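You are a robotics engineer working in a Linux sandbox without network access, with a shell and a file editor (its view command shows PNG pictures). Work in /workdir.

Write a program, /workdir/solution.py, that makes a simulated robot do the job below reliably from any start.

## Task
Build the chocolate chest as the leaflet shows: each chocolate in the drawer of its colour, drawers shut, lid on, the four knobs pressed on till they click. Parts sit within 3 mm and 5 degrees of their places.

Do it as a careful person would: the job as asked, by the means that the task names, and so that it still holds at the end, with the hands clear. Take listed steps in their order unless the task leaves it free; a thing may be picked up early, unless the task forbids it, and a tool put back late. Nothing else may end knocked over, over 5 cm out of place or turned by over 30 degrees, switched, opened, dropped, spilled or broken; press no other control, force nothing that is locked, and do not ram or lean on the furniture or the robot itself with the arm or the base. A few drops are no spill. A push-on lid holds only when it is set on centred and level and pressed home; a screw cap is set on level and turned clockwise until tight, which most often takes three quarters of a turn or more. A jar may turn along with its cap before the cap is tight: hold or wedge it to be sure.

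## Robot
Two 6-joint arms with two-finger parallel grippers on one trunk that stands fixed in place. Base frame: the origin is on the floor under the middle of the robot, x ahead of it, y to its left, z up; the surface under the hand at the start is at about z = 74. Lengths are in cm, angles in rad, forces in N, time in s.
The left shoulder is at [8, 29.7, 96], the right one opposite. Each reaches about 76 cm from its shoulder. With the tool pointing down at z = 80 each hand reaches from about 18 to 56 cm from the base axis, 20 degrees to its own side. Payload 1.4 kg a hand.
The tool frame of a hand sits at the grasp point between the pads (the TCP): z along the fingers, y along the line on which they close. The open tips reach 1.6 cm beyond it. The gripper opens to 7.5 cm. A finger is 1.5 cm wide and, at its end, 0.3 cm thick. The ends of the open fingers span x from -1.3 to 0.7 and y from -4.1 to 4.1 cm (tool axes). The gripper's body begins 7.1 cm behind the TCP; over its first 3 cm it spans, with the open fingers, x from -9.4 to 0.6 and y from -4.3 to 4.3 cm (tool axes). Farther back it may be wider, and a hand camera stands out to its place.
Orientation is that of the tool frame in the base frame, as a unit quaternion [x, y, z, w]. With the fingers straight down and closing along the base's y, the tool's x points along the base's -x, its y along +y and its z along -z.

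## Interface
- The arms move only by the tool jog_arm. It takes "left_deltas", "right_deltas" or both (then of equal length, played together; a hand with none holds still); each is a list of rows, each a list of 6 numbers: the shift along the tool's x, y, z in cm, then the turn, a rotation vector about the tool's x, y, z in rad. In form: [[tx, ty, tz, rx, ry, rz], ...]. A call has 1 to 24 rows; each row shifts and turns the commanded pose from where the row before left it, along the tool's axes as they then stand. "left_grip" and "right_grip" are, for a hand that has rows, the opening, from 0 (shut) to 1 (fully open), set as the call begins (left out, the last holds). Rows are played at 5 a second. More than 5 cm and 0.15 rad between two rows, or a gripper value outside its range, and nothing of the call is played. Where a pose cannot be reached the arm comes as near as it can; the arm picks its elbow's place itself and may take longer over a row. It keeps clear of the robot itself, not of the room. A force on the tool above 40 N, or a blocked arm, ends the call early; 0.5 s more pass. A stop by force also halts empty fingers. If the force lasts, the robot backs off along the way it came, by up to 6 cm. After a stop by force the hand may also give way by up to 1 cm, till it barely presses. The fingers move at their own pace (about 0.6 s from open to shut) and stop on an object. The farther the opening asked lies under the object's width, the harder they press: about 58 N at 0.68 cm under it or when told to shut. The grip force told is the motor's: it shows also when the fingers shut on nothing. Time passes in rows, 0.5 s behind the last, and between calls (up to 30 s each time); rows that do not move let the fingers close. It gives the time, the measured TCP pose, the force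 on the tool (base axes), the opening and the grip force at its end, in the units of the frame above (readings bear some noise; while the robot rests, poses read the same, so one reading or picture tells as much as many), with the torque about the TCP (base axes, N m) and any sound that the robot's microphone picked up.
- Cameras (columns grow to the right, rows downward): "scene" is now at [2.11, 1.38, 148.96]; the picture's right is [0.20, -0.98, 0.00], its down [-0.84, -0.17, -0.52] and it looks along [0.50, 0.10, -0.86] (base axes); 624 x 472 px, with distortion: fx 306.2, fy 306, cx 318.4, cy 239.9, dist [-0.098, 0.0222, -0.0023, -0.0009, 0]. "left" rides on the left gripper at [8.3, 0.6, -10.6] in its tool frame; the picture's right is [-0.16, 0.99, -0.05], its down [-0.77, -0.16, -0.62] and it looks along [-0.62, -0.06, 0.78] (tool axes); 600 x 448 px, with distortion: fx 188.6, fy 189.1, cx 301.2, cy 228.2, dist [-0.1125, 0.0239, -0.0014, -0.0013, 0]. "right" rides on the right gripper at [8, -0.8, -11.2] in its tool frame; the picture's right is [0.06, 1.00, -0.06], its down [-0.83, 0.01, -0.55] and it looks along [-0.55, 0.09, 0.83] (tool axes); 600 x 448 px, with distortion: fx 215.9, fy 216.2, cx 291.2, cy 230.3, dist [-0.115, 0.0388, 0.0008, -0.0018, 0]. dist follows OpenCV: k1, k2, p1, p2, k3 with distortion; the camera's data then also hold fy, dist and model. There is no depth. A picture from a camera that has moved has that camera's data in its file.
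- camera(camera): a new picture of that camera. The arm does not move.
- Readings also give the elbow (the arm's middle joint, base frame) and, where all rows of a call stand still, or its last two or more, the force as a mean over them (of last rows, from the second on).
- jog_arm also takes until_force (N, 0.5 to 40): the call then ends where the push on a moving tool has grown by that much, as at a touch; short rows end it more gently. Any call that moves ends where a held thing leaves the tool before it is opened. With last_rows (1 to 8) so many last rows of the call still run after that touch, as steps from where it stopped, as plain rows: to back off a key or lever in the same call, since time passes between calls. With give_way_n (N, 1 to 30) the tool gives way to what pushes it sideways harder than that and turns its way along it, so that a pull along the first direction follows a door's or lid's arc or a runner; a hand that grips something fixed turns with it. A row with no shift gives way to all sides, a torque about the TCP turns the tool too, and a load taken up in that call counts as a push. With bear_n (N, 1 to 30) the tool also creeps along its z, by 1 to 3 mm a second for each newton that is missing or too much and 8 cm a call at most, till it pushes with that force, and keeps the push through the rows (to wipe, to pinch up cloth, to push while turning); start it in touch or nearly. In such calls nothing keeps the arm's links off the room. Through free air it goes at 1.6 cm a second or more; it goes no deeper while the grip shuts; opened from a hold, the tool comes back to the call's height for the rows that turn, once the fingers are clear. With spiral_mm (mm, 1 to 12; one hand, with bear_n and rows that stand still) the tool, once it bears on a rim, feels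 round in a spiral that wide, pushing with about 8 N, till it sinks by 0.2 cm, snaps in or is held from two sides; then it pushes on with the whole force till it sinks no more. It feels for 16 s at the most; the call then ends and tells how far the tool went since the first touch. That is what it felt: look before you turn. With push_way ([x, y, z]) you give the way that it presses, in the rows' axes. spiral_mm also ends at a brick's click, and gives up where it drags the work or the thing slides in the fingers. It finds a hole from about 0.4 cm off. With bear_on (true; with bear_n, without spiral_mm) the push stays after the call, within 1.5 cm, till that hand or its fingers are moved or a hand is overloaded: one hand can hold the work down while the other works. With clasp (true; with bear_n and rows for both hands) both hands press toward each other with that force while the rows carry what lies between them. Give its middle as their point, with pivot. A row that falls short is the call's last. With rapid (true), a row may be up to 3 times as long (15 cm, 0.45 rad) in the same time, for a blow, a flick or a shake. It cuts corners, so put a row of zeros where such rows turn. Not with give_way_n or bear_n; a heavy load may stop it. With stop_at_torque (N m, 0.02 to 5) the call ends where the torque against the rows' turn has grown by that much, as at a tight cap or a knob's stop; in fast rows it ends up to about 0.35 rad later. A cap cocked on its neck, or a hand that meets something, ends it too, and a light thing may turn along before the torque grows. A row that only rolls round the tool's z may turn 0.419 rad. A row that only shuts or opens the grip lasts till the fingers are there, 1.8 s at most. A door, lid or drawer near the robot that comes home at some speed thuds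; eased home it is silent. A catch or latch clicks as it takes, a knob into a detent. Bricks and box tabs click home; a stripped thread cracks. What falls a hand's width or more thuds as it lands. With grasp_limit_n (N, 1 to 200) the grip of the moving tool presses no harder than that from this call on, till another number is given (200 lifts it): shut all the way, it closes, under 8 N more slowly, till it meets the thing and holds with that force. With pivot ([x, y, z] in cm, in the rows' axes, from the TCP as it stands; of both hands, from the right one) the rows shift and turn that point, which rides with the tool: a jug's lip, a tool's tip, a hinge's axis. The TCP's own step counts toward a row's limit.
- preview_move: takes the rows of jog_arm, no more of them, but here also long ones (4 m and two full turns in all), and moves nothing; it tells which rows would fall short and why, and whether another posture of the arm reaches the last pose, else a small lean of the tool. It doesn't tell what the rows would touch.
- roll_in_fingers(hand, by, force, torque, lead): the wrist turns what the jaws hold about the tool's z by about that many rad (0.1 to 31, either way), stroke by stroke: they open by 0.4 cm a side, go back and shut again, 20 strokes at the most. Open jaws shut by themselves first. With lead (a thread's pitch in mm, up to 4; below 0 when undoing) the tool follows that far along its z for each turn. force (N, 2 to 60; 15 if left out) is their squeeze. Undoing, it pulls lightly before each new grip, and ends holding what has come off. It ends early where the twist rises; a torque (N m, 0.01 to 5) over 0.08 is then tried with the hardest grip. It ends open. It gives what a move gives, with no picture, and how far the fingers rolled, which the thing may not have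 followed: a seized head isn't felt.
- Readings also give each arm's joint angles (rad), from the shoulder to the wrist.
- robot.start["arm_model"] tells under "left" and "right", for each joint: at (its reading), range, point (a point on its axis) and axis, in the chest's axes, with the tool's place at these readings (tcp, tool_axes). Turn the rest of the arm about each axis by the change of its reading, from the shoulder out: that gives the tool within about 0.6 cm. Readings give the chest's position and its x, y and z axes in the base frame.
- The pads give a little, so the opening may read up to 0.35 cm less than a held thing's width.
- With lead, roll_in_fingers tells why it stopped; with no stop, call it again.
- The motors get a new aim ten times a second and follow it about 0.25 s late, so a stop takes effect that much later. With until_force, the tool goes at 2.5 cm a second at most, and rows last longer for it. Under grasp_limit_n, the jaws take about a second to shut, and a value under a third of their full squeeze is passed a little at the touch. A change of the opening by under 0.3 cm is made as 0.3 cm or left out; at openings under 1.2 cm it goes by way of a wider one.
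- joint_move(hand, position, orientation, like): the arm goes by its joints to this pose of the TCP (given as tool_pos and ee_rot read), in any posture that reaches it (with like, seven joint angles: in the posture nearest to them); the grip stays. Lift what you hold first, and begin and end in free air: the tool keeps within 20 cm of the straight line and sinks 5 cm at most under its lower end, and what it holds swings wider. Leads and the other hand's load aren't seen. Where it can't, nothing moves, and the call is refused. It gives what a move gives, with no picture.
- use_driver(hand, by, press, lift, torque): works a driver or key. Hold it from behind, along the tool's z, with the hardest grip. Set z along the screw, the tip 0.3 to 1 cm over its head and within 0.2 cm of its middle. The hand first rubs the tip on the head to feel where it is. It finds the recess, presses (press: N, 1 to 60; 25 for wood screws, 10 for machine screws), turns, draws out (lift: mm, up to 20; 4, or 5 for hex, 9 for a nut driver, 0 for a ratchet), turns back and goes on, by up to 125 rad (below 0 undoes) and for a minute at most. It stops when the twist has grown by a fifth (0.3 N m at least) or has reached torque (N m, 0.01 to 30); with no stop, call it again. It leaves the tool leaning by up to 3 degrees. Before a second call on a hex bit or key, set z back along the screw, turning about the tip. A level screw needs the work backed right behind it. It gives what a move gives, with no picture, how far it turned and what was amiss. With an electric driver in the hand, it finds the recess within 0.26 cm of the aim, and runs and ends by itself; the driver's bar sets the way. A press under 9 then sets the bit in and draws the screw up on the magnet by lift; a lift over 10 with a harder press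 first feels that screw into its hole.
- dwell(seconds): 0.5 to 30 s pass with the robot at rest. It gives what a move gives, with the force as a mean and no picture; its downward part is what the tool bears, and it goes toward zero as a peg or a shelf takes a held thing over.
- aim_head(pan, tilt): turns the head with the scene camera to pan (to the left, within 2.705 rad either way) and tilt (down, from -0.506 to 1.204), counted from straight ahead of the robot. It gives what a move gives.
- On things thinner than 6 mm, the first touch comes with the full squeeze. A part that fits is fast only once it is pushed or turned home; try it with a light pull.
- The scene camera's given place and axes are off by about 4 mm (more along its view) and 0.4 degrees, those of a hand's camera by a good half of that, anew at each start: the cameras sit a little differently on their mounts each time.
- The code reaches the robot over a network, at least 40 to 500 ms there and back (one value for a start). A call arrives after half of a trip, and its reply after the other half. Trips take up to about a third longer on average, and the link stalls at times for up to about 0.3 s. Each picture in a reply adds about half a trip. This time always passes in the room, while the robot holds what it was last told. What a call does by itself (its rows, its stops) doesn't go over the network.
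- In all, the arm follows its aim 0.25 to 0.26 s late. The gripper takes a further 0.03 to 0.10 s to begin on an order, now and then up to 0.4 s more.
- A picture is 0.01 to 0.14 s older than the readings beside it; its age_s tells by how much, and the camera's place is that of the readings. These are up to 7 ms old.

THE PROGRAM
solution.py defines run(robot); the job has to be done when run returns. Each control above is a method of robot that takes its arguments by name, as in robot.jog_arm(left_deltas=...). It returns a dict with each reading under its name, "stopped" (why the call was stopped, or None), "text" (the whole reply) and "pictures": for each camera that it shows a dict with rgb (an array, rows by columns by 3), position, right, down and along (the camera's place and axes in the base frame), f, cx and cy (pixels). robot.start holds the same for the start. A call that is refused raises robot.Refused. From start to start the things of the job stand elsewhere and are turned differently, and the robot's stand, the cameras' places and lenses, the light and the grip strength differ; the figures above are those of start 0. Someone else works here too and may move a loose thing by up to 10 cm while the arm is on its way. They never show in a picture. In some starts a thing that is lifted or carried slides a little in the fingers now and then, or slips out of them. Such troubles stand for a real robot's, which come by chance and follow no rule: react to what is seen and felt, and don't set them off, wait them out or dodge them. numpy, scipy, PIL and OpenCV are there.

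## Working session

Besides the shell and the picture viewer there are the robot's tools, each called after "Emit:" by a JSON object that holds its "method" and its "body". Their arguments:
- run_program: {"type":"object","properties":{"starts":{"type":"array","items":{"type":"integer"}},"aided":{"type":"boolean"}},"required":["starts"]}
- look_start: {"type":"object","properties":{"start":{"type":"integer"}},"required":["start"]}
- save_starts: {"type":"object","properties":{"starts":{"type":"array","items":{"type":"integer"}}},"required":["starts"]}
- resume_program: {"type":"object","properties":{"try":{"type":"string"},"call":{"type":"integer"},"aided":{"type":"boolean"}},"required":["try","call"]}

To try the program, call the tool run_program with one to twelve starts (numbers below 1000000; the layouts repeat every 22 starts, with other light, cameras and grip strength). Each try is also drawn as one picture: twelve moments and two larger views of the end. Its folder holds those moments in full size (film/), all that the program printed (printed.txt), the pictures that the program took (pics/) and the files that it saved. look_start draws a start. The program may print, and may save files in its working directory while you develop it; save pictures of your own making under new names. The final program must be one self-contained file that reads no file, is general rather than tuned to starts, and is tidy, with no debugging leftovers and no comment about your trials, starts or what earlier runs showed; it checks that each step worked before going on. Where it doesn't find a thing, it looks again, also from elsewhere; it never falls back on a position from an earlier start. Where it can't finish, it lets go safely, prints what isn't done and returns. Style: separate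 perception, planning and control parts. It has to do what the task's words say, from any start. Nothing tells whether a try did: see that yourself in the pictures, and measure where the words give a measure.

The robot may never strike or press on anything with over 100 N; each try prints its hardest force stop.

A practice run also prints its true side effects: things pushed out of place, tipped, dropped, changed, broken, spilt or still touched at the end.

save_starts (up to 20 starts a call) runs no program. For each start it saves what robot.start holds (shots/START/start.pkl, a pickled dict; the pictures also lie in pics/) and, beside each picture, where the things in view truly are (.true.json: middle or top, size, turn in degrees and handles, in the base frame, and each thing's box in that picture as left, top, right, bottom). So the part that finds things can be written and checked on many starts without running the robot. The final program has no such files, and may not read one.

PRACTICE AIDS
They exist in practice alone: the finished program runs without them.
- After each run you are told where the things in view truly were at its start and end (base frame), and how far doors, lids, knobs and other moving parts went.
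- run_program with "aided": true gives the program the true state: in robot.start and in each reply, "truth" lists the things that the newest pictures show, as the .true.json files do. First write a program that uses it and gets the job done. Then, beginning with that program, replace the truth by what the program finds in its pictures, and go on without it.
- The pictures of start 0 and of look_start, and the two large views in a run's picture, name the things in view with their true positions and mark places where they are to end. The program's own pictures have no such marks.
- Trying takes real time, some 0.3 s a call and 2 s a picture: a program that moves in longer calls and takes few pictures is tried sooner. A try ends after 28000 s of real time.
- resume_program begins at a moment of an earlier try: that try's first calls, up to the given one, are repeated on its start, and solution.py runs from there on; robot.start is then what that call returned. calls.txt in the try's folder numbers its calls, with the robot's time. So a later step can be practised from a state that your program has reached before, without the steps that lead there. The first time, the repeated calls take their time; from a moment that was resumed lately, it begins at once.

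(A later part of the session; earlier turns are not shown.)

```bash
cd /workdir && ls runs | tail -20 && cat tools/build.sh && wc -l src/*.py
```

```text
051_start51
051_start52
051_start54
052_start29
052_start45
052_start47
052_start51
052_start54
053_start54
054_start29
055_start56
055_start57
055_start58
055_start59
056_start59
056_start60
056_start61
056_start62
056_start63
056_start65
#!/bin/sh
cd /workdir; mkdir -p ck
if [ -n "$1" ]; then (echo 'import os;os.environ["OPENBLAS_NUM_THREADS"]="1"'; cat src/*.py dev/aid.py dev/hooks.py dev/$1.py) > solution.py; else cat src/*.py > solution.py; fi
python3 -m py_compile solution.py && wc -l solution.py
   211 src/a_geometry.py
    98 src/b_solids.py
   130 src/c_models.py
   254 src/d_picture.py
   222 src/e_belief.py
   297 src/f_tracker.py
   336 src/g_search.py
   444 src/h_planning.py
   126 src/i_ways.py
   260 src/j_control.py
   399 src/k_skills.py
   176 src/l_fitting.py
   151 src/m_job.py
  3104 total
```

```bash
cd /workdir && grep -E "\] (DROP|PRINT|STOP|EXC)" runs/056_start61/log.txt | head -60; echo ------; grep -E "\] (DROP|PRINT|STOP|EXC)" runs/056_start62/log.txt | head -60; echo -----; grep -E "\] (DROP|PRINT|STOP|EXC)" runs/056_start63/log.txt | head -60
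```

```text
[88 413s] PRINT Setback: the carcass is not to be seen.
[132 759s] PRINT Setback: the carcass is not to be seen.
[180 1172s] PRINT Setback: the carcass is not to be seen.
[227 1528s] PRINT Setback: the carcass is not to be seen.
[323 2224s] PRINT Setback: the carcass is not to be seen.
[370 2605s] PRINT Setback: the carcass is not to be seen.
[370 2605s] PRINT too many setbacks in one step
------
[42 68s] PRINT Setback: there is no way to grasp the lid.
[61 100s] PRINT Setback: there is no way to grasp the lid.
[84 145s] PRINT Setback: there is no way to grasp the lid.
[107 187s] PRINT Setback: there is no way to grasp the lid.
[127 226s] PRINT Setback: there is no way to grasp the lid.
[147 266s] PRINT Setback: there is no way to grasp the lid.
[147 266s] PRINT too many setbacks in one step
-----
[97 154s] STOP stopped in row 5 (right hand): the held thing left the tool; the commanded pose is now the measured one
[98 155s] PRINT Setback: the knob has slipped out.
[164 262s] DROP divider 1.0 [39.9 -3.6  5. ] -133 up [ 0.  -0.1  1. ]
[164 262s] PRINT Setback: dropped divider.
[206 378s] PRINT Setback: the divider is sliding out of the hand.
[212 388s] PRINT Setback: there is no way to grasp the divider.
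[212 388s] PRINT Setback: there is no place for the divider.
[213 388s] PRINT Setback: there is no way to grasp the divider.
[213 388s] PRINT too many setbacks in one step
```

```bash
cd /workdir && cat src/m_job.py src/k_skills.py
```

```text
# =============================================================================
# The job
# =============================================================================

Step = namedtuple("Step", "part parent seat way")
TRIES = 10
OTHER_GAZES = (dict(pan=0.15, tilt=0.65), dict(pan=0.6, tilt=0.8), dict(pan=-0.25, tilt=0.8))


class Builder(Fitter):
    def __init__(self, robot):
        super().__init__(robot)
        self.steps, self.divider_kept = [], False

    def prepare(self):
        """Read the leaflet, find the parts and learn the errors of both arms."""
        for hand in HANDS:
            self.arms[hand].sweep([PARKED[hand]])
        self.steps = self.leaflet_steps(self.read_order())
        self.survey()
        for hand in HANDS:
            self.calibrate(self.use(hand))

    def read_order(self):
        votes = Counter()
        for gaze in (OVERVIEW, *OTHER_GAZES):
            self.link.call("aim_head", **gaze)
            votes.update(read_leaflet(self.view("scene")))
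            (order, best), (_, second) = votes.most_common(2)
            if best > 1.15 * second:
                self.link.call("aim_head", **OVERVIEW)
                return order
        raise Trouble("the leaflet cannot be read")

    def leaflet_steps(self, order):
        """What the leaflet shows, in its order; `order` gives each bay's colour."""
        def frame_step(part):
            return Step(part, self.carcass, SEATS[part.kind], WAYS_IN[part.kind])

        def row_steps(bays, way):
            drawers = [Step(self.drawers[order[bay]], self.carcass, BAYS[bay], way) for bay in bays]
            return drawers + [Step(self.chocolates[order[bay]], self.drawers[order[bay]], CUP,
                                   WAYS_IN["chocolate"]) for bay in bays]

        return [frame_step(self.divider), *row_steps((1, 0), WAYS_IN["lower drawer"]),
                frame_step(self.shelf), *row_steps((3, 2), WAYS_IN["upper drawer"]),
                frame_step(self.lid),
                *(Step(knob, self.drawers[order[bay]], PEG, WAYS_IN["knob"])
                  for knob, bay in zip(self.knobs, (1, 0, 3, 2)))]

    def make_room(self, wanted):
        """Have the chest stand at its building place, with nothing but `wanted` near its front."""
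        belief, chest = self.belief, self.carcass
        self.locate(chest)
        if self.home is None:
            self.home = plan_home(belief, chest, self.table)
        self.home[2, 3] = belief.table
        astray = (np.array(separation(belief.pose(chest), self.home)) > (2.5, 0.2)).any()
        astray &= self.lid.parent is not chest
        place, margin = (self.home, 2.0) if astray else (belief.pose(chest), 1.0)
        for part in in_the_way(belief, chest, place, margin):
            if part is not self.stand and (astray or part is not wanted):
                self.move(part, self.stations(part))
        if astray:
            self.move(chest, [(self.home, 0)])

    def fit(self, step):
        part = step.part
        for earlier in self.steps[:[s.part for s in self.steps].index(part)]:
            if earlier.part.parent is not earlier.parent:
                self.fit(earlier)
        self.locate(part)
        self.make_room(part)
        if part is self.divider and part.parent is None and abs(self.belief.pose(part)[2, 0]) > 0.75:
            self.hold_out(part)
        if not (self.sits(step) or step.way.push and part.parent is step.parent):
            self.insert(step)
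        if step.way.push:
            self.push_home(step)
        if part.kind == "chocolate" and not self.sits(step):
            self.belief.lose(part)
            self.locate(part)
        if not self.sits(step):
            part.tumbled = part.kind == "chocolate"
            raise Trouble(f"the {part.name} does not sit right")

    def check_front(self):
        """Look at the finished chest, and put right what has moved."""
        arm, chest = self.use("left"), self.carcass
        lookout = pose((0, -8.5, 10.5), tool_axes(QUARTER, rad(35)))
        self.go_to_chest(arm, self.belief.pose(chest) @ lookout, FULLY_OPEN)
        self.watch(arm, self.lid, *self.drawers.values())
        for step in self.steps:
            if step.part.kind in ("drawer", "lid") and not self.sits(step):
                self.fit(step)

    def recover(self):
        """Empty the hands and see anew where everything is.

        The divider cannot stand by itself, so it gets a second chance in the hand.
        """
        for arm in self.arms.values():
            if arm.holding() is self.divider:
                self.divider_kept = not self.divider_kept
                if self.divider_kept:
                    continue
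            if arm.holding():
                self.put_aside(arm)
        self.survey()
        for part in self.belief.parts:
            if part.tumbled:
                self.locate(part)

    def persist(self, action, *arguments):
        """Try again after a setback, or after a picture that the fitting could make nothing of."""
        for attempt in range(TRIES):
            try:
                if attempt and self.steps:
                    self.recover()
                return action(*arguments)
            except (Trouble, ValueError, ArithmeticError, cv2.error) as trouble:
                print(f"Setback: {trouble}.")
        raise Trouble("too many setbacks in one step")

    def build(self):
        self.persist(self.prepare)
        for step in self.steps:
            self.persist(self.fit, step)
        self.persist(self.check_front)

    def clear_hands(self):
        for arm in self.arms.values():
            with suppress(Trouble):
                if arm.holding():
                    self.put_aside(arm)
        with suppress(Trouble):
            self.park()


def run(robot):
    builder = Builder(robot)
    try:
        builder.build()
        print("The chest is built.")
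    except Trouble as trouble:
        missing = [step.part.name for step in builder.steps if not builder.sits(step)]
        print(f"Stopped: {trouble}. Not done: {', '.join(missing) or 'the checks'}.")
    finally:
        builder.clear_hands()


# =============================================================================
# Skills 1: looking and searching
# =============================================================================

OVERVIEW = dict(pan=0.25, tilt=0.95)
SEARCH_GRID = ((55, 10), (55, 35), (35, 42), (28, 15), (35, -18), (55, -18))


class Observer:
    def __init__(self, robot):
        self.link, self.belief = Link(robot), Belief(robot.start)
        self.lenses = {hand: Lens(robot.start["pictures"][hand]) for hand in HANDS}
        self.arms = {hand: Arm(self.link, self.belief, hand) for hand in HANDS}
        add = self.belief.add_part
        self.carcass, self.lid, self.shelf = add("carcass"), add("lid"), add("shelf")
        self.drawers = {flavour: add("drawer", flavour) for flavour in FLAVOURS}
        self.stand, self.divider = add("stand"), add("divider")
        self.chocolates = {flavour: add("chocolate", flavour) for flavour in FLAVOURS}
        self.knobs = [add("knob") for _ in BAYS]
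        self.belief.put(self.divider, self.stand, pose(Z * STAND_FLOOR), np.zeros(6))
        self.table = None

    def park(self, hands=HANDS):
        for hand in hands:
            if abs(self.arms[hand].q - PARKED[hand]).max() > 0.1:
                self.arms[hand].travel(PARKED[hand])

    def use(self, hand):
        self.park([other(hand)])
        return self.arms[hand]

    def view(self, camera):
        shot = self.link.call("camera", camera=camera)["pictures"][camera]
        if camera not in self.lenses:
            self.lenses[camera] = Lens(shot)
        return View(self.belief, camera, self.lenses[camera], shot)

    def look(self, arm, *focus):
        """Take a picture with a hand. If nothing is where it should be, the hand itself is off."""
        view = self.view(arm.hand)
        track(view, focus)
        loose = [part for part in view.fits if part.parent is None]
        if sum(map(view.denies, loose)) > 1 and not any(map(view.confirms, loose)):
            self.belief.loosen((arm.hand, "drift"), JOINT_DRIFT * 8)
            track(view, focus)
        return view

    def look_at(self, point, distance, *focus, hand=None, **wishes):
        """Look at a point with the given or else the nearer hand; with the other if need be."""
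        first = hand or min(HANDS, key=lambda name: norm(point - ARM_BASE[name]))
        for name in (first, other(first)):
            arm = self.use(name)
            q = plan_view(self.belief, name, point, distance, room_needed=1.5, **wishes)
            if q is not None and not arm.holding() and arm.travel(q, FULLY_OPEN):
                break
        return self.look(arm, *focus)

    def inspect(self, part, **wishes):
        middle = apply(self.belief.pose(part), part.shape.middle)
        return self.look_at(middle, 19 + part.shape.radius, *part.lineage(), **wishes)

    def survey(self):
        """Look over the whole table from the head: what has moved, and what is missing?"""
        belief = self.belief
        self.park()
        belief.loosen("scene", HEAD_DOUBT * 0.3)
        view = self.view("scene")
        if self.table is None:
            self.table = table_outline(view)
            belief.walls.append(side_wall(self.table))
        loose = [part for part in belief.located() if part.parent is None]
        track(view, loose)
        covers = [belief.pose(part) for part in belief.parts
                  if part.tumbled and not part.located and not part.is_round]
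        for part in loose:
            if (view.denies(part) and view.fits[part].shown > 0.8 and view.fits[part].fill < 0.55
                    and all(norm((T - belief.pose(part))[:2, 3]) > 12 for T in covers)):
                part.located = False
        for part in belief.parts:
            if not part.located and not part.tumbled:
                find(view, part, self.table)
        return view

    def calibrate(self, arm):
        """Look at the large parts from unlike postures, which shows the arm's own errors."""
        belief, seen = self.belief, []
        ahead = np.array([42, ARM_BASE[arm.hand][1] / 2])
        targets = sorted((part for part in belief.located() if part.shape.radius > 4),
                         key=lambda part: norm(belief.pose(part)[:2, 3] - ahead) - 4 * part.shape.radius)
        for distance, room_needed in ((30, 7), (26, 5), (22, 3.5), (20, 3), (20, 3)):
            for part in targets:
                middle = apply(belief.pose(part), Z * part.shape.high[2] * 0.8)
                q = plan_view(belief, arm.hand, middle, distance, seen, room_needed)
                if q is not None:
                    seen.append(q)
                    arm.travel(q, FULLY_OPEN)
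                    view = self.view(arm.hand)
                    track_fingers(view)
                    track(view)
                    break

    def is_in_haunt(self, part):
        """Look whether a lost part is in the seat that it came from or was going to."""
        haunt, part.haunt = part.haunt, None
        if haunt is None or not haunt[0].root().located:
            return False
        self.belief.put(part, *haunt, ANY_WAY * 0.1)
        view = self.inspect(part, along=Z if part.kind == "chocolate" else None)
        if view.confirms(part) or track_part(view, part, 2.0 if part.kind == "drawer" else 0.7):
            part.tumbled = part.kind == "chocolate" and spot_in_drawer(view, part, part.parent) is None
        if part.tumbled:
            self.belief.lose(part)
        return part.located

    def likely_spots(self, part, view):
        """Where to look closely for a part that the head's view has not made out."""
        belief, last = self.belief, self.belief.pose(part)[:2, 3]
        patches = sightings(view, part, joined(belief.pieces(part)), view.bodies().values(), self.table)
        spots = [spot for pixel in patches if (spot := on_level(view, pixel, 1.0))[0] < 78]
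        if part.is_round and self.lid.parent is None:
            spots += [apply(belief.pose(drawer), 2 * Z) for drawer in self.drawers.values()]
        spots += [np.append(last, belief.table + 1)] * part.tumbled
        spots = sorted(spots, key=lambda spot: norm(spot[:2] - last) or 8)[:6]
        return spots + [np.append(spot, belief.table + 1) for spot in SEARCH_GRID]

    def locate(self, part):
        """Look for a part till it is found: from the head, then closely from two sides."""
        part = part.root()
        if part.located or self.is_in_haunt(part):
            return
        view = self.survey()
        if part.located:
            return
        for spot in self.likely_spots(part, view):
            part.tumbled = True
            view = self.look_at(spot, 23 + part.shape.radius, along=Z)
            if find_in_drawers(view, part):
                return
            if make_out(view, part, self.table, spot):
                view = self.inspect(part, hand=view.name, unlike=[self.arms[view.name].q])
                if make_out(view, part, self.table) or not view.denies(part):
                    return
                part.located = False
        raise Trouble(f"the {part.name} is not to be seen")


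# =============================================================================
# Skills 2: picking up, setting down and changing the grasp
# =============================================================================

FULL_SQUEEZE = 200
SQUEEZE = {"chocolate": 1.5, "knob": FULL_SQUEEZE, "sides": 6.0, "faces": 6.0, "ends": 1.0, "edges": 6.0}
FINGER_END = np.array([-0.1, PAD_MIDDLE, FINGER_TIP - 0.25])
HANDOVER = pose((37, 16, 21), rot_z(rad(65)))


class Worker(Observer):
    def __init__(self, robot):
        super().__init__(robot)
        self.home, self.failed_grasps = None, []

    def go(self, arm, tool, opening=None):
        q = posture(self.belief, arm.hand, tool, 0.0)
        if q is None or not arm.travel(q, opening):
            raise Trouble(f"the {arm.hand} hand does not get to its place")

    def is_still_there(self, arm, part):
        """Look at a part that is about to be grasped."""
        sought = self.stand if part.parent is self.stand else part
        view = self.look(arm, sought, sought.root())
        if sought.parent is None and (view.confirms(sought) or view.denies(sought)):
            if sought.tumbled or view.fits[sought].merit < 1.35:
                make_out(view, sought, self.table)
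        if view.denies(sought) and sought.parent not in HANDS:
            if view.fits[sought].support < 0.3 or view.fits[sought].fill < 0.7:
                self.belief.lose(sought)
        return sought.located

    def approach(self, arm, part, grasp):
        """Bring the open jaws round a part; False if it lies otherwise than planned for."""
        belief, planned = self.belief, self.belief.pose(part)

        def target():
            return belief.pose(part) @ tool_in_part(grasp, belief.scale)

        for distance in (7, 2.5):
            q = posture(belief, arm.hand, backed_off(target(), distance), 0.01)
            if q is not None:
                arm.travel(q, opening_for(grasp, belief.scale))
                if not self.is_still_there(arm, part):
                    self.failed_grasps.append((arm.hand, grasp))
                    raise Trouble(f"the {part.name} is not where it was")
                if ((np.array(separation(planned, belief.pose(part))) > (1.5, 0.25)).any()
                        or posture(belief, arm.hand, target(), 0.01) is None):
                    return False
        if separation(arm.tool, target())[0] > 5 or not any(
                arm.trim(target(), tool_gauge(target(), tolerance)) for tolerance in (0.15, 0.35)):
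            self.failed_grasps.append((arm.hand, grasp))
            arm.withdraw()
            raise Trouble(f"the hand does not get to the {part.name}")
        if grasp.press is not None:
            arm.glide([shifted(target(), belief.pose(part)[:3, :3] @ grasp.press)], step=0.2)
        return True

    def pick(self, arm, part, grasp):
        """Shut the jaws that stand round a part, and lift it; till then the grasp counts as failed."""
        belief, giver = self.belief, self.arms.get(part.parent)
        width, seated = grasp.width * belief.scale, isinstance(part.parent, Part)
        up = belief.pose(part)[:3, :3] @ grasp.lean[:, 2] if seated else Z
        self.failed_grasps.append((arm.hand, grasp))
        arm.shut(SQUEEZE.get(part.kind, SQUEEZE.get(grasp.style, FULL_SQUEEZE)),
                 width - 0.2 if grasp.style == "edges" else 0)
        if abs(arm.gap + 0.08 - width) > (1.2 if part is self.lid else 0.4):
            arm.open(opening_for(grasp, belief.scale))
            arm.withdraw()
            raise Trouble(f"the fingers have missed the {part.name}")
        part.haunt = (part.parent, part.local) if seated else None
        self.take_hold(arm, part, grasp)
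        if giver:
            giver.open(FULLY_OPEN)
            giver.withdraw(-giver.tool[:3, 2])
        if grasp.style == "peg":
            arm.glide([shifted(arm.tool, belief.pose(part)[:3, :3] @ (0, -8, 0.6))], step=0.5)
        arm.lift(up)
        self.check_hold(arm, part, self.look(arm, part))
        self.failed_grasps.pop()

    def take_hold(self, arm, part, grasp):
        """The pads centre the part and lay its faces flat against them."""
        belief = self.belief
        belief.attach(part, arm.hand)
        belief.loosen(part, (0.06, 0.3, 0.06, 0.08, 0.02, 0.08))
        R = part.local[:3, :3]
        lever, closing = R @ grasp.point * belief.scale, R @ grasp.axes[:, 1]
        J = np.array([[*Y, *np.cross(lever, Y)], [0, 0, 0, *X], [0, 0, 0, *Z]])
        error = np.r_[PAD_MIDDLE - part.local[1, 3] - lever[1], np.cross(closing, Y)[::2]]
        flat = 0.025 if grasp.style in ("round", "ends", "edges") else 0.005
        information = np.diag(np.array([0.04, flat, flat]) ** -2)
        belief.update(belief.columns(part, J), information, information @ error)
        arm.grasp = settled(grasp)

    def check_hold(self, arm, part, view):
        """A thin wall hardly shows in the opening, so there the picture has the say."""
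        width = arm.grasp.width * self.belief.scale
        felt = arm.gap > min(0.45 * width, 1.0)
        if not felt and not (width < 0.25 and not view.denies(part)):
            self.belief.lose(part)
            raise Trouble(f"the {part.name} is not in the hand")
        if view.denies(part) and view.fits[part].fill < 0.85 and not track_part(view, part, 1.5):
            raise Trouble(f"the {part.name} has shifted in the hand")
        if part.kind == "drawer" and part.local[1, :3] @ arm.grasp.axes[:, 1] < 0:
            raise Trouble(f"the {part.name} is the wrong way round")
        tips = apply(inv(part.local), FINGER_END) / self.belief.scale
        if norm(tips - np.clip(tips, part.shape.low, part.shape.high)) > 0.35 + 0.5 * part.is_round:
            raise Trouble(f"the {part.name} is sliding out of the hand")

    def let_go(self, arm, part, parent, local, spare=None, way=None):
        self.belief.put(part, parent, local, (ON_TABLE if parent is None else ANY_WAY) * 0.12)
        part.tumbled = False
        arm.open(max(arm.gap, 0) + (spare or arm.grasp.spare))
        arm.withdraw(way)

    def set_down(self, arm, part, T):
        belief = self.belief
        for height in (2.0, 1.2, 0.6):
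            q = posture(belief, arm.hand, shifted(T, Z * height) @ inv(part.local), 0.01)
            if q is not None and arm.travel(q):
                break
        else:
            raise Trouble(f"the {part.name} does not get to its place")
        view = self.look(arm, part)
        if view.denies(part):
            track_part(view, part, 1.5)
        above = shifted(T, Z * 0.4) @ inv(part.local)
        arm.trim(above, gauge(above, apply(T, part.shape.boxes[0]), np.eye(3), (0.3, 0.3, 0.12)))
        arm.glide([shifted(above, -Z * 0.5)], step=0.3)
        rest, may_roll = come_to_rest(belief, part, belief.pose(part)), part.is_round and part.tumbled
        self.let_go(arm, part, None, shifted(rest, -Z * belief.table))
        part.tumbled, part.haunt = not lies_upright(belief, part), None
        part.glimpses = [[Guess(1.7, 0, rest, False)]]
        if may_roll or self.look(arm, part).denies(part):
            belief.lose(part)
            self.locate(part)

    def stations(self, part):
        zone = work_zone(self.home, self.belief.scale)
        return stations_for(self.belief, part, self.table, zone[:0] if part is self.carcass else zone)

    def put_aside(self, arm):
        """Set a held part down: right below if there is room, else in a free place."""
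        belief, part = self.belief, arm.holding()
        room, tool = Room(belief, arm.hand, {part: None}, False), inv(part.local)
        self.use(arm.hand)
        places = [come_to_rest(belief, part, belief.pose(part))] + [T for T, _ in self.stations(part)]
        lost = [belief.pose(gone) for gone in belief.parts if not gone.located]
        places.sort(key=lambda T: any(norm((T - last)[:2, 3]) < 11 for last in lost))
        for fall, T in itertools.product((0, 0.6, 1.2, 2.5), places):
            q = posture(belief, arm.hand, shifted(T, Z * (fall + 0.6)) @ tool, 0.03)
            if q is not None and room.clearance(q, arm.gap + 2, [(part.shape, part.local)]) > 0.4:
                return self.set_down(arm, part, shifted(T, Z * fall))
        raise Trouble(f"there is no place for the {part.name}")

    def empty(self, drawer):
        """The fingers do not get round what lies loose in a drawer, so it is tipped out."""
        belief = self.belief
        if drawer.parent is self.carcass:
            arm = self.use("left")
            if not self.approach(arm, drawer, PEG_GRASP):
                return
            self.pick(arm, drawer, PEG_GRASP)
        else:
            arm = self.fetch(drawer, lambda _, g: 0 if (g.style, g.pitch) == ("sides", 42) else None)
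        spots = free_spots(belief, drawer, self.table, work_zone(self.home, belief.scale))
        way = plan_tipping(belief, arm.hand, drawer, [spot for spot, _ in spots[:4]])
        if way is None or not (arm.travel(way[0]) and arm.sweep(way[1:])):
            raise Trouble(f"the {drawer.name} cannot be tipped")
        shaken = way[-1] + np.eye(6)[0] * 0.06 * -np.sign(way[-1][4])
        arm.send((arm.steps(way[-1], shaken, 4.5) + arm.steps(shaken, way[-1], 4.5)) * 6)
        for part in belief.family(drawer)[1:]:
            belief.lose(part)
        arm.sweep([q - np.eye(6)[1] * 0.06 for q in way[::-1]])
        self.put_aside(arm)

    def draw_out(self, part):
        """A part that cannot be grasped is looked at anew; if that has been done, it is shifted."""
        stroke = part.tumbled and plan_stroke(self.belief, part)
        if stroke:
            hand, first, last = stroke
            arm, down = self.use(hand), -Z * lies_flat(self.belief, part)
            self.go(arm, shifted(first, Z), 0)
            self.look(arm, part)
            arm.glide([shifted(first, down * 0.8), shifted(last, down * (0.6 + part.local[2, 3]))])
            arm.withdraw(Z)
        self.belief.lose(part)

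    def hold_out(self, plate):
        """A plate that lies flat is taken by its edges and held upright for the other hand."""
        belief = self.belief

        def end_cost(hand, grasp):
            square, sticks_out = abs(grasp.axes[0, 2]) > 0.99, grasp.point[1] * grasp.axes[1, 0] < -1
            return 0 if hand == "right" and square and sticks_out else None

        if plate.local[2, 3] > 0.5 and plan_stroke(belief, plate):
            self.draw_out(plate)
        arm = self.fetch(plate, end_cost)
        plate.local = max(half_turns(belief, plate, plate.local), key=lambda T: T[2, 0] + T[0, 1])
        self.go(arm, shifted(HANDOVER, Z * belief.table) @ inv(plate.local))
        self.check_hold(arm, plate, self.look(arm, plate))

    def fetch(self, part, end_cost):
        """Get a part into a hand with a grasp that `end_cost` accepts; gives the arm."""
        belief = self.belief
        for _ in range(9):
            self.locate(part)
            if part.tumbled and part.parent in self.drawers.values():
                self.empty(part.parent)
                raise Trouble(f"the {part.name} had fallen into a drawer")
            holder = self.arms.get(part.parent)
            if holder and end_cost(holder.hand, holder.grasp) is not None:
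                return self.use(holder.hand)
            if holder and part is not self.divider:
                self.put_aside(holder)
                continue
            if part.kind == "drawer" and part.facing < FACING_SURE and lies_upright(belief, part):
                self.inspect(part, along=belief.pose(part)[:3, 1])
            stands = part is not self.divider or not lies_upright(belief, part)
            hands = [hand for hand in HANDS if not self.arms[hand].holding()]
            leg = plan_pick(belief, part, hands, end_cost, self.stations(part) if stands else [],
                            self.failed_grasps)
            if leg is None:
                if part.parent is None:
                    self.draw_out(part)
                raise Trouble(f"there is no way to grasp the {part.name}")
            hand, grasp, station = leg
            arm = self.arms[hand] if holder else self.use(hand)
            if self.approach(arm, part, grasp):
                self.pick(arm, part, grasp)
                if station is not None:
                    self.set_down(self.use(hand), part, station)
        raise Trouble(f"the {part.name} does not come to hand")

    def move(self, part, places):
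        """Move a part over the table to the first of some places (pose, cost) that it can go to."""
        @lru_cache(maxsize=None)
        def room(hand, index):
            return Room(self.belief, hand, {part: places[index][0]}, False)

        def best_place(hand, grasp):
            for index, (T, toll) in enumerate(places):
                cost = grasp_cost(room(hand, index), grasp, T, 0.05 if part.parent == hand else 0.12)
                if cost is not None:
                    return cost + toll, T
            return None, None

        arm = self.fetch(part, lambda hand, grasp: best_place(hand, grasp)[0])
        self.set_down(arm, part, best_place(arm.hand, arm.grasp)[1])
```

```bash
cd /workdir && cat src/h_planning.py
```

```text
# =============================================================================
# Planning 1: room for the arms
# =============================================================================

MOUNTING_BOARD = (Shape([box("black", (-20, 16.8), (-52, 52), (70, 84.8))] + [
    box("black", (-2, 12), (y - 6, y + 6), (84, 101)) for y in (-30, 30)], 3.0), np.eye(4), 1)
PARKED = {hand: np.array([0.65 * side, -0.75, 0.15, -0.2, 0, 0]) for hand, side in zip(HANDS, (1, -1))}
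FULLY_OPEN = 7.5


class Room:
    """What one arm has to keep clear of. `moved` gives other poses for parts, or None for gone."""

    def __init__(self, belief, hand, moved=None, with_other_arm=True):
        self.belief, self.hand = belief, hand
        poses = {part: belief.pose(part) for part in belief.located()}
        for part, T in (moved or {}).items():
            for kin in belief.family(part):
                poses[kin] = None if T is None else T @ inv(belief.pose(part)) @ belief.pose(kin)
        self.bodies = [(part.shape, T, belief.scale) for part, T in poses.items() if T is not None]
        self.bodies += [MOUNTING_BOARD] + belief.robot_bodies(other(hand)) * with_other_arm
        self.middles = np.array([apply(T, shape.middle * k) for shape, T, k in self.bodies])
        self.radii = np.array([shape.radius * k for shape, _, k in self.bodies])
        self.bounds = np.array([[0, 0, 1, -belief.table], *belief.walls])

    def around(self, body, limit, table=True):
        shape, T, scale = body
        if table:
            planes = self.bounds @ T
            limit = min(limit, (shape.skin @ planes[:, :3].T * scale + planes[:, 3]).min())
        apart = norm(self.middles - apply(T, shape.middle * scale), axis=1) - self.radii
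        for index in np.nonzero(apart < shape.radius * scale + limit)[0]:
            limit = gap_between(body, self.bodies[index], limit)
        return limit

    def clearance(self, q, gap, load=(), limit=1.5):
        """Room round the arm at motor angles q; camera and links need more than the fingers."""
        bodies = self.belief.robot_bodies(self.hand, q, gap)
        carried = [((shape, bodies[0][1] @ local, self.belief.scale), 0) for shape, local in load]
        for body, extra in [*zip(bodies[:2] + bodies[-2:], (0, 0.2, 0, 0.5)), *carried]:
            limit = self.around(body, limit + extra) - extra
            if limit < 0:
                break
        return limit

    def raised(self, q, height):
        """A posture with the tool higher up, leaning ahead if the arm is too short otherwise."""
        T = forward(self.hand, q)
        for lean in (0, 0.15, 0.3, 0.5):
            R = rot_exp(-lean * rot_z(q[0])[:, 1]) @ T[:3, :3]
            higher = inverse(self.hand, pose(T[:3, 3] + Z * height, R), 0.02)
            if higher is not None and higher[2] > -1.1:
                return higher
        return q - np.eye(6)[1] * height / 40

    def route(self, start, goal, gap, load=()):
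        """Postures to pass through, by straight moves of the joints."""
        ends = [self.clearance(q, gap, load) for q in (start, goal)]
        tools = [forward(self.hand, q) for q in (start, goal)]
        best, best_excess = None, -np.inf
        for level in (None, 8, 12, 16, 21, 27):
            way = [start, goal]
            if level:
                way[1:1] = [self.raised(q, max(self.belief.table + level - T[2, 3], 0))
                            for q, T in zip(way, tools)]
            excess = np.inf
            for a, b in zip(way, way[1:]):
                for q in np.linspace(a, b, int(abs(b - a) @ JOINT_LEVERS / 2.5) + 2)[1:]:
                    place = forward(self.hand, q)[:3, 3]
                    needed = min(1.4, *(end - 0.15 + 0.12 * norm(place - T[:3, 3])
                                        for end, T in zip(ends, tools)))
                    excess = min(excess, self.clearance(q, gap, load) - needed)
                    if excess < best_excess:
                        break
            if excess >= 0:
                return way[1:]
            if excess > best_excess:
                best, best_excess = way[1:], excess
        return best


JOINT_LEVERS = np.array([45, 35, 30, 20, 15, 8])


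def posture_cost(q):
    """Grows toward the joints' limits, a stretched elbow and a wrist bent far aside."""
    return (max(0, 0.3 - joint_room(q)) * 6 + max(0, -0.3 - q[2]) ** 2 * 4
            + max(0, abs(q[4]) - 0.7) * 3 + 0.1 * abs(q[5]))


def posture(belief, hand, T, margin=0.05):
    q = belief.motors_for(hand, T, margin)
    return q if q is not None and q[2] > -1.2 + margin and abs(q[4]) < 1.3 else None


# =============================================================================
# Planning 2: grasps, and ways to get a part from one grasp to another
# =============================================================================

PAD_POINT = np.array([-0.1, PAD_MIDDLE, 0.85])


def pinches(style, points, closing, width, spare, pitches, cost=0.0, leans=(0,), short=0.0, press=None):
    """Grasps that close along `closing` on each point, from above or pitched about that axis.

    A lean tips the pads out of true as they close, for more reach; the part then follows them.
    The pads stay `short` of the point. Before they close they move on by `press`, into touch.
    """
    for point, side, pitch, lean in itertools.product(points, (1, -1), pitches, leans):
        heading = math.atan2(-side * closing[0], side * closing[1])
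        axes = tool_axes(heading, rad(pitch), side * closing[2] * QUARTER)
        yield SimpleNamespace(style=style, point=point - axes[:, 2] * short, width=width, spare=spare,
                              axes=axes, heading=heading, pitch=pitch, press=press,
                              lean=rot_exp(np.cross(Z, closing) * rad(lean)),
                              cost=cost + 0.25 * abs(lean) + 0.03 * lean ** 2)


_, PEG_GRASP = pinches("peg", [(0, -4.45, 1.45)], X, 0.4, 2.4, (42,), press=0.35 * Y)


@lru_cache(maxsize=None)
def upright_grasps(kind):
    slopes = (-25, 0, 15, 30, 42, 53)
    if kind == "carcass":
        sides = [(x, y, 7.9) for x in (-6.31, 6.31) for y in (-1.2, 1.0)]
        return [*pinches("wall", sides, X, 0.32, 2.5, slopes, 0.3),
                *pinches("wall", [(x, 3.66, 7.9) for x in (-3, 0, 3)], Y, 0.32, 2.5, slopes),
                *pinches("wall", [(x, 0, 8.95) for x in (-6.31, 6.31)], X, 0.32, 2.0, slopes, 2.3),
                *pinches("wall", [(x, 3.66, 8.95) for x in (-2, 2)], Y, 0.32, 2.0, slopes, 2.0)]
    if kind == "divider":
        return [*pinches("faces", [(0, y, 2.7) for y in (-2.3, -1.2, 0, 1.2, 2.3)], X, 0.28, 2.0,
                         (20, 30, 42), leans=(0, -4, 4, -8, 8, -11, 11, -14, 14))]
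    if kind == "drawer":
        return [*pinches("sides", [(0, y, 1.7) for y in (-2.8, 0, 2.5)], X, 5.33, 2.0, slopes + (36,)),
                *pinches("wall", [(x, 0, 2.3) for x in (-2.56, 2.56)], X, 0.2, 2.0, slopes, 0.7),
                *pinches("wall", [(0, 3.28, 2.3)], Y, 0.2, 2.0, slopes, 0.7),
                *pinches("wall", [(0, -3.22, 3.0)], Y, 0.32, 1.6, slopes, 2.0)]
    if kind == "shelf":
        return [*pinches("middle", [(0, y, 2.4) for y in (-1.2, 0, 1.2)], X, 0.72, 2.5, slopes),
                *pinches("wall", [(x, 0, 2.4) for x in (-5.97, 5.97)], X, 0.2, 2.0, slopes, 1.0),
                *pinches("ends", [(0, 0, 2.4)], Y, 6.42, 2.0, slopes, 1.5)]
    point, width, spare, slopes = {"lid": (2.15 * Z, 3.6, 3.4, (0, 15, 30, 42)),
                                   "chocolate": (1.55 * Z, 2.72, 1.8, (0, 10, 20, 30, 42)),
                                   "knob": (1.65 * Z, 1.7, 1.8, (-40, 0, 20, 35, 45))}[kind]
    return [grasp for closing in [rot_z(k * math.pi / 12) @ X for k in range(12)] for grasp in (
        *pinches("round", [point], closing, width, spare, slopes),
        *pinches("round", [point], closing, width, spare, (48, 52, 54.5), short=0.2))]


@lru_cache(maxsize=None)
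def turning_grasps(kind):
    """Grasps from all round, for parts that have fallen over."""
    around = [quarter + pitch for quarter in range(-180, 180, 90) for pitch in (0, 20, 40, 50, 70)]
    if kind == "carcass":
        sides = [(x, y, 8.0) for x in (-6.31, 6.31) for y in (-2.2, 0.5)]
        return [*pinches("wall", sides, X, 0.32, 2.5, around, 0.5),
                *pinches("wall", [(x, 3.66, 8.2) for x in (-2, 2)], Y, 0.32, 2.5, around, 0.5)]
    if kind == "drawer":
        return [*pinches("sides", [(0, y, 1.65) for y in (-2.0, 2.0)], X, 5.33, 2.0, around, 0.5),
                *pinches("sides", [(x, 2.0, 1.65) for x in (-2.45, 2.45)], Z, 3.29, 2.5, around, 1.0)]
    if kind == "shelf":
        return [*pinches("middle", [(0, y, 2.2) for y in (-2.0, 2.0)], X, 0.72, 2.5, around, 0.5),
                *pinches("ends", [(x, 0, 1.0) for x in (-5.9, 0, 5.9)], Y, 6.42, 2.0, around, 1.5)]
    if kind == "divider":
        return [grasp for side in (1, -1)
                for grasp in pinches("edges", [(side * 0.95, y, 1.72) for y in (-2, 0, 2)], Z, 3.44,
                                     1.6, around, 1.0, press=-0.55 * side * X)
                if grasp.axes[0, 2] * side < -0.6]
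    if kind == "lid":
        return []
    points, width, length = {"chocolate": ([Z], 2.72, 2.27),
                             "knob": ([1.25 * Z, 0.95 * Z], 1.7, 1.84)}[kind]
    return [grasp for short in (0.15, 0.5) for grasp in (
        *pinches("round", points, X, width, 2.2, around, 0.3 + short, short=short),
        *pinches("ends", [Z * length / 2], Z, length, 2.2, around, 2.0 + short, short=short))]


def lies_upright(belief, part):
    return tilt_of(belief.pose(part)) < 0.15


def lies_flat(belief, part):
    return part.kind == "divider" and abs(belief.pose(part)[2, 0]) > 0.95


def tool_in_part(grasp, scale):
    axes = grasp.lean @ grasp.axes
    return pose(grasp.point * scale - axes @ PAD_POINT, axes)


def settled(grasp):
    return SimpleNamespace(**{**vars(grasp), "lean": np.eye(3), "cost": 0.0})


def opening_for(grasp, scale, spare=None):
    return min(grasp.width * scale + (spare or grasp.spare), FULLY_OPEN)


def backed_off(T, distance, way=None):
    return shifted(T, unit(Z - T[:3, 2] if way is None else way) * distance)


def grasp_cost(room, grasp, T, margin, spare=None, way=None):
    """How awkward a grasp is with the part at T; None if it cannot be made.

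    The jaws stand `spare` wider than the part, and the hand comes and goes along `way`.
    """
    belief = room.belief
    tool = T @ tool_in_part(grasp, belief.scale)
    if tool[2, 2] > -0.45:
        return None
    at, before = (posture(belief, room.hand, U, margin) for U in (tool, backed_off(tool, 3, way)))
    if at is None or before is None:
        return None
    opening = opening_for(grasp, belief.scale, spare)
    if room.clearance(at, opening, limit=0.3) < 0.05:
        return None
    aside = room.around(belief.robot_bodies(room.hand, at, opening)[0], 0.6, table=False)
    above = room.clearance(before, opening, limit=0.6)
    if above < 0.1:
        return None
    return (grasp.cost + max(posture_cost(at), posture_cost(before)) + 3 * (0.6 - min(aside, above))
            + 8 * max(0, abs(tool[2, 1]) - 0.25) + 20 * max(0, tool[2, 2] + 0.7))


def free_spots(belief, part, table, keep_out):
    """Places on the table with room for the part, spread apart, the roomiest first."""
    spots = np.mgrid[24:53:2, -30:50:2].reshape(2, -1).T.astype(float)
    crowd = np.vstack([footprint(belief, p) for p in belief.located() if p.root() is not part]
                      + [keep_out])
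    size = norm((part.shape.high - part.shape.low)[:2]) * belief.scale / 2
    room = np.minimum(norm(spots[:, None] - crowd, axis=2).min(axis=1),
                      [inside(table, spot) - 3 for spot in spots]) - size
    merit = np.minimum(room, 6) - 0.08 * norm(spots - (36, 12), axis=1)
    chosen = []
    for index in np.argsort(-merit):
        if room[index] > 1.2 and all(norm(spots[index] - spot) > 8 for spot, _ in chosen):
            chosen.append((spots[index], 0.3 * max(0, 5 - room[index])))
    return chosen[:7]


def stations_for(belief, part, table, keep_out):
    """Poses (and their costs) in which the part can be let go on the table."""
    spots, turns = free_spots(belief, part, table, keep_out), [UPRIGHT]
    if not lies_upright(belief, part):
        spots = spots[:3]
        turns = [UPRIGHT, rot_x(rad(14)), rot_x(rad(-14))] * (part.kind != "divider")
        turns += [rot_x(rad(a)) for a in (90, 108, -108)] if part.is_round else TIPPED[part.kind]
    return [(pose((*spot, belief.table), rot_z(yaw)) @ resting(part.shape, R, belief.scale),
             cost + 0.5 * (R is not UPRIGHT))
            for R in turns for spot, cost in spots for yaw in np.arange(12) * math.pi / 6]


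def plan_transfer(belief, part, hands, end_cost, stations, avoid=()):
    """The cheapest way to a grasp that `end_cost(hand, grasp)` accepts.

    The part may be set down at `stations` (pose, cost) on the way. Gives the first leg as
    (hand, grasp, station pose or None if that grasp is the last), or None.
    """
    grasps = upright_grasps(part.kind) + turning_grasps(part.kind) * (not lies_upright(belief, part))
    options = list(itertools.product(hands, grasps))
    tools = np.array([tool_in_part(grasp, belief.scale) for _, grasp in options])
    places = [(belief.pose(part), 0.0)] + list(stations)
    ending = np.array([np.inf if (c := end_cost(hand, settled(grasp))) is None else c
                       for hand, grasp in options])
    costs = np.full((len(places), len(options)), np.inf)
    checked, rooms = set(), {}

    def estimate(place):
        for k, ((hand, grasp), tool) in enumerate(zip(options, places[place][0] @ tools)):
            if tool[2, 2] < -0.45 and (q := posture(belief, hand, tool)) is not None:
                costs[place, k] = grasp.cost + posture_cost(q)

    def check(place, k):
        hand, grasp = options[k]
        if (place, hand) not in rooms:
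            rooms[place, hand] = Room(belief, hand, {part: places[place][0]}, part.parent in HANDS)
        cost = grasp_cost(rooms[place, hand], grasp, places[place][0], 0.14 if place else 0.05)
        failures = sum(h == hand and g is grasp for h, g in avoid)
        costs[place, k] = np.inf if cost is None else cost + 1.5 * failures
        checked.add((place, k))

    def cheapest():
        tolls = np.array([np.inf] + [4 + toll for _, toll in stations])[:, None]
        held, history = [costs[0]], []
        for _ in range(3):
            down = held[-1] + costs + tolls
            up = down.min(axis=1, keepdims=True) + costs
            history.append((down.argmin(axis=1), up.argmin(axis=0)))
            held.append(up.min(axis=0))
        total = np.array(held) + ending
        stops, k = np.unravel_index(total.argmin(), total.shape)
        steps = []
        for brought_by, taken_at in history[:stops][::-1]:
            place = taken_at[k]
            steps[:0] = [(place, brought_by[place]), (place, k)]
            k = brought_by[place]
        return total.min(), [(0, k)] + steps

    for batch in ([0], range(1, len(places))):
        for place in batch:
            estimate(place)
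        total, steps = cheapest()
        while total < np.inf and not checked.issuperset(steps):
            for step in set(steps) - checked:
                check(*step)
            total, steps = cheapest()
        if total < 4 + ending.min():
            break
    if total == np.inf:
        return None
    return *options[steps[0][1]], places[steps[1][0]][0] if len(steps) > 1 else None


def plan_pick(belief, part, *arguments):
    """Like plan_transfer; a round part on its head has no front, so it is tried in several turns."""
    for _ in range(6 if part.is_round and tilt_of(belief.pose(part)) > 3 else 0):
        if leg := plan_transfer(belief, part, *arguments):
            return leg
        part.local = part.local @ pose(R=rot_z(rad(75)))
    return plan_transfer(belief, part, *arguments)


STROKE_ANGLES = [*itertools.product((-90, -45, 0, 45, 90), (0, 20, 40), (0,)),
                 *itertools.product((-20, 0, 20), (60,), (-90, 90))]


def stroke_ways(belief, room, part):
    """The shifts over the table that bring a part into the open, with the room gained."""
    T, ways = shifted(belief.pose(part), 0.3 * Z), []
    for k, length in itertools.product(range(24), (6, 9.5)):
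        way = rot_z(k * math.pi / 12) @ X * length
        gaps = [room.around((part.shape, shifted(T, way * share), belief.scale), 4, table=False)
                for share in np.linspace(0, 1, 7)]
        if min(gaps) > min(gaps[0], 0.15) - 0.15:
            ways.append((way, gaps[-1] - 0.1 * length - 5 * (gaps[-1] < 0.6)))
    return ways


def plan_stroke(belief, part):
    """How shut fingertips can draw a part into the open: the hand, and its first and last pose.

    They bear on a plate that lies flat, and push any other part from behind.
    """
    T, scale, choices = belief.pose(part), belief.scale, []
    skin, middle = apply(T, part.shape.skin * scale), apply(T, part.shape.middle * scale)
    rooms = {hand: Room(belief, hand, {part: None}, False) for hand in HANDS}
    for hand, (way, gain) in itertools.product(HANDS, stroke_ways(belief, rooms["left"], part)):
        touch = middle + (0.55 * Z if lies_flat(belief, part)
                          else unit(way) * (((skin - middle) @ unit(way)).min() - 1.2))
        for turn, pitch, roll in np.radians(STROKE_ANGLES):
            azimuth = math.atan2(*(middle - ARM_BASE[hand])[1::-1])
            R = tool_axes(azimuth + turn, pitch) @ rot_z(roll)
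            tools = [pose(touch + way * k / 3 - R[:, 2] * FINGER_TIP, R) for k in range(4)]
            postures = [posture(belief, hand, tool) for tool in tools]
            if all(q is not None for q in postures):
                cost = 0.3 * norm(tools[-1][:2, 3] - (38, 10)) - gain + posture_cost(postures[0])
                choices.append((cost, hand, tools, postures))
    for _, hand, tools, postures in sorted(choices, key=lambda choice: choice[0]):
        if (all(rooms[hand].clearance(q, 0) > 0.1 for q in postures)
                and Room(belief, hand, None, False).clearance(postures[0], 0) > -0.1):
            return hand, tools[0], tools[-1]
    return None


def plan_tipping(belief, hand, drawer, spots):
    """Postures that turn a held drawer over above one of some spots, as low as the hand allows."""
    room, load = Room(belief, hand, {drawer: None}, False), [(drawer.shape, drawer.local)]
    middle, choices = apply(drawer.local, drawer.shape.middle), []

    def lowest(spot, angles):
        pitch, side, roll = np.radians(angles)
        R = rot_y(-pitch) @ rot_x(side) @ rot_z(roll) @ TOOL_DOWN
        span = spot - ARM_BASE[hand][:2]
        aside = (R @ (middle - WRIST_IN_TOOL))[1] / norm(span)
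        R = rot_z(math.atan2(span[1], span[0]) - math.asin(np.clip(aside, -1, 1))) @ R
        for height in np.arange(5, 13, 0.7):
            q = inverse(hand, pose(np.append(spot, belief.table + height) - R @ middle, R), 0.02)
            if q is not None and room.clearance(q, belief.arms[hand].gap, load) > 0.9:
                return height + 20 * (R @ drawer.local[:3, 2])[2], q
        return np.inf, None

    for spot, pitch, side in itertools.product(spots, (-20, 0, 20), (-1, 1)):
        angles = pitch, 85 * side, -(90 + pitch) * side
        costs, way = zip(*(lowest(spot, step) for step in np.linspace((40, 0, 0), angles, 9)))
        if max(costs) < np.inf:
            choices.append((costs[-1], list(way)))
    return min(choices, key=lambda choice: choice[0], default=(0, None))[1]


def plan_view(belief, hand, target, distance, unlike=(), room_needed=3.0, along=None):
    """A posture from which the hand's camera sees a point, if wanted roughly along a line."""
    room, mount = Room(belief, hand), belief.mounts[hand]
    azimuth = math.atan2(*(target - ARM_BASE[hand])[1::-1])
    choices = []
    for turn, pitch, slant in itertools.product(range(-100, 101, 25), (-20, 0, 20, 40, 55), (8, 22)):
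        R = tool_axes(azimuth + rad(turn), rad(pitch))
        sight = R @ rot_y(-rad(slant)) @ Z
        q = posture(belief, hand, pose(target - sight * distance - R @ mount[:3, 3], R), 0.1)
        if q is not None and sight[2] < -0.45:
            sameness = sum(math.exp(-norm(q[3:] - seen[3:]) ** 2 / 0.6) for seen in unlike)
            askew = 0 if along is None else 1 - abs(sight @ along)
            choices.append((posture_cost(q) + 0.2 * norm(q - belief.arms[hand].q) + 3 * sameness
                            + 5 * askew, q, sight))
    for _, q, sight in sorted(choices, key=lambda choice: choice[0]):
        line = target - np.outer(np.arange(4, distance - 4, 0.25), sight)
        hidden = any((moved_planes(s.planes, T, k) @ np.c_[line, np.ones(len(line))].T).max(axis=1).min() < 0
                     for s, T, k in room.bodies if norm(apply(T, s.middle * k) - target) > 2)
        if not hidden and room.clearance(q, FULLY_OPEN, limit=room_needed + 0.1) > room_needed:
            return q
    return None


def work_zone(home, scale):
    """Points that cover the ground needed under and in front of the chest."""
    spots = np.mgrid[-8.25:8.3:1.5, -13:5.1:1, 0:1].reshape(3, -1).T
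    return apply(home, spots * scale)[:, :2]


def footprint(belief, part):
    return apply(belief.pose(part), part.shape.skin[::7] * belief.scale)[:, :2]


def in_the_way(belief, carcass, home, margin=2.0):
    zone = work_zone(home, belief.scale)
    return [part for part in belief.located() if part is not carcass and part.parent is None
            and norm(footprint(belief, part)[:, None] - zone, axis=2).min() < margin]


def plan_home(belief, carcass, table):
    """Where to build: within reach of both hands, the open front toward the left shoulder."""
    choices = []
    for reach, bearing in itertools.product((45, 46.5, 48), np.radians(range(-48, -22, 3))):
        spot = ARM_BASE["left"] * (1, 1, 0) + rot_z(bearing)[:, 0] * reach + Z * belief.table
        home = pose(spot, rot_z(bearing - QUARTER))
        camera_x = apply(home, (3.1, -25, 0))[0]
        cost = (sum(9 if part.kind == "stand" else 1 for part in in_the_way(belief, carcass, home))
                + 0.1 * abs(reach - 45) + 0.3 * max(0, norm((spot - ARM_BASE["right"])[:2]) - 46)
                + 2 * max(0, 20.5 - camera_x)
                + max(0, 3 - min(inside(table, corner) for corner in apply(home, carcass.shape.boxes[0]))))
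        choices.append((cost, home))
    return min(choices, key=lambda choice: choice[0])[1]
```

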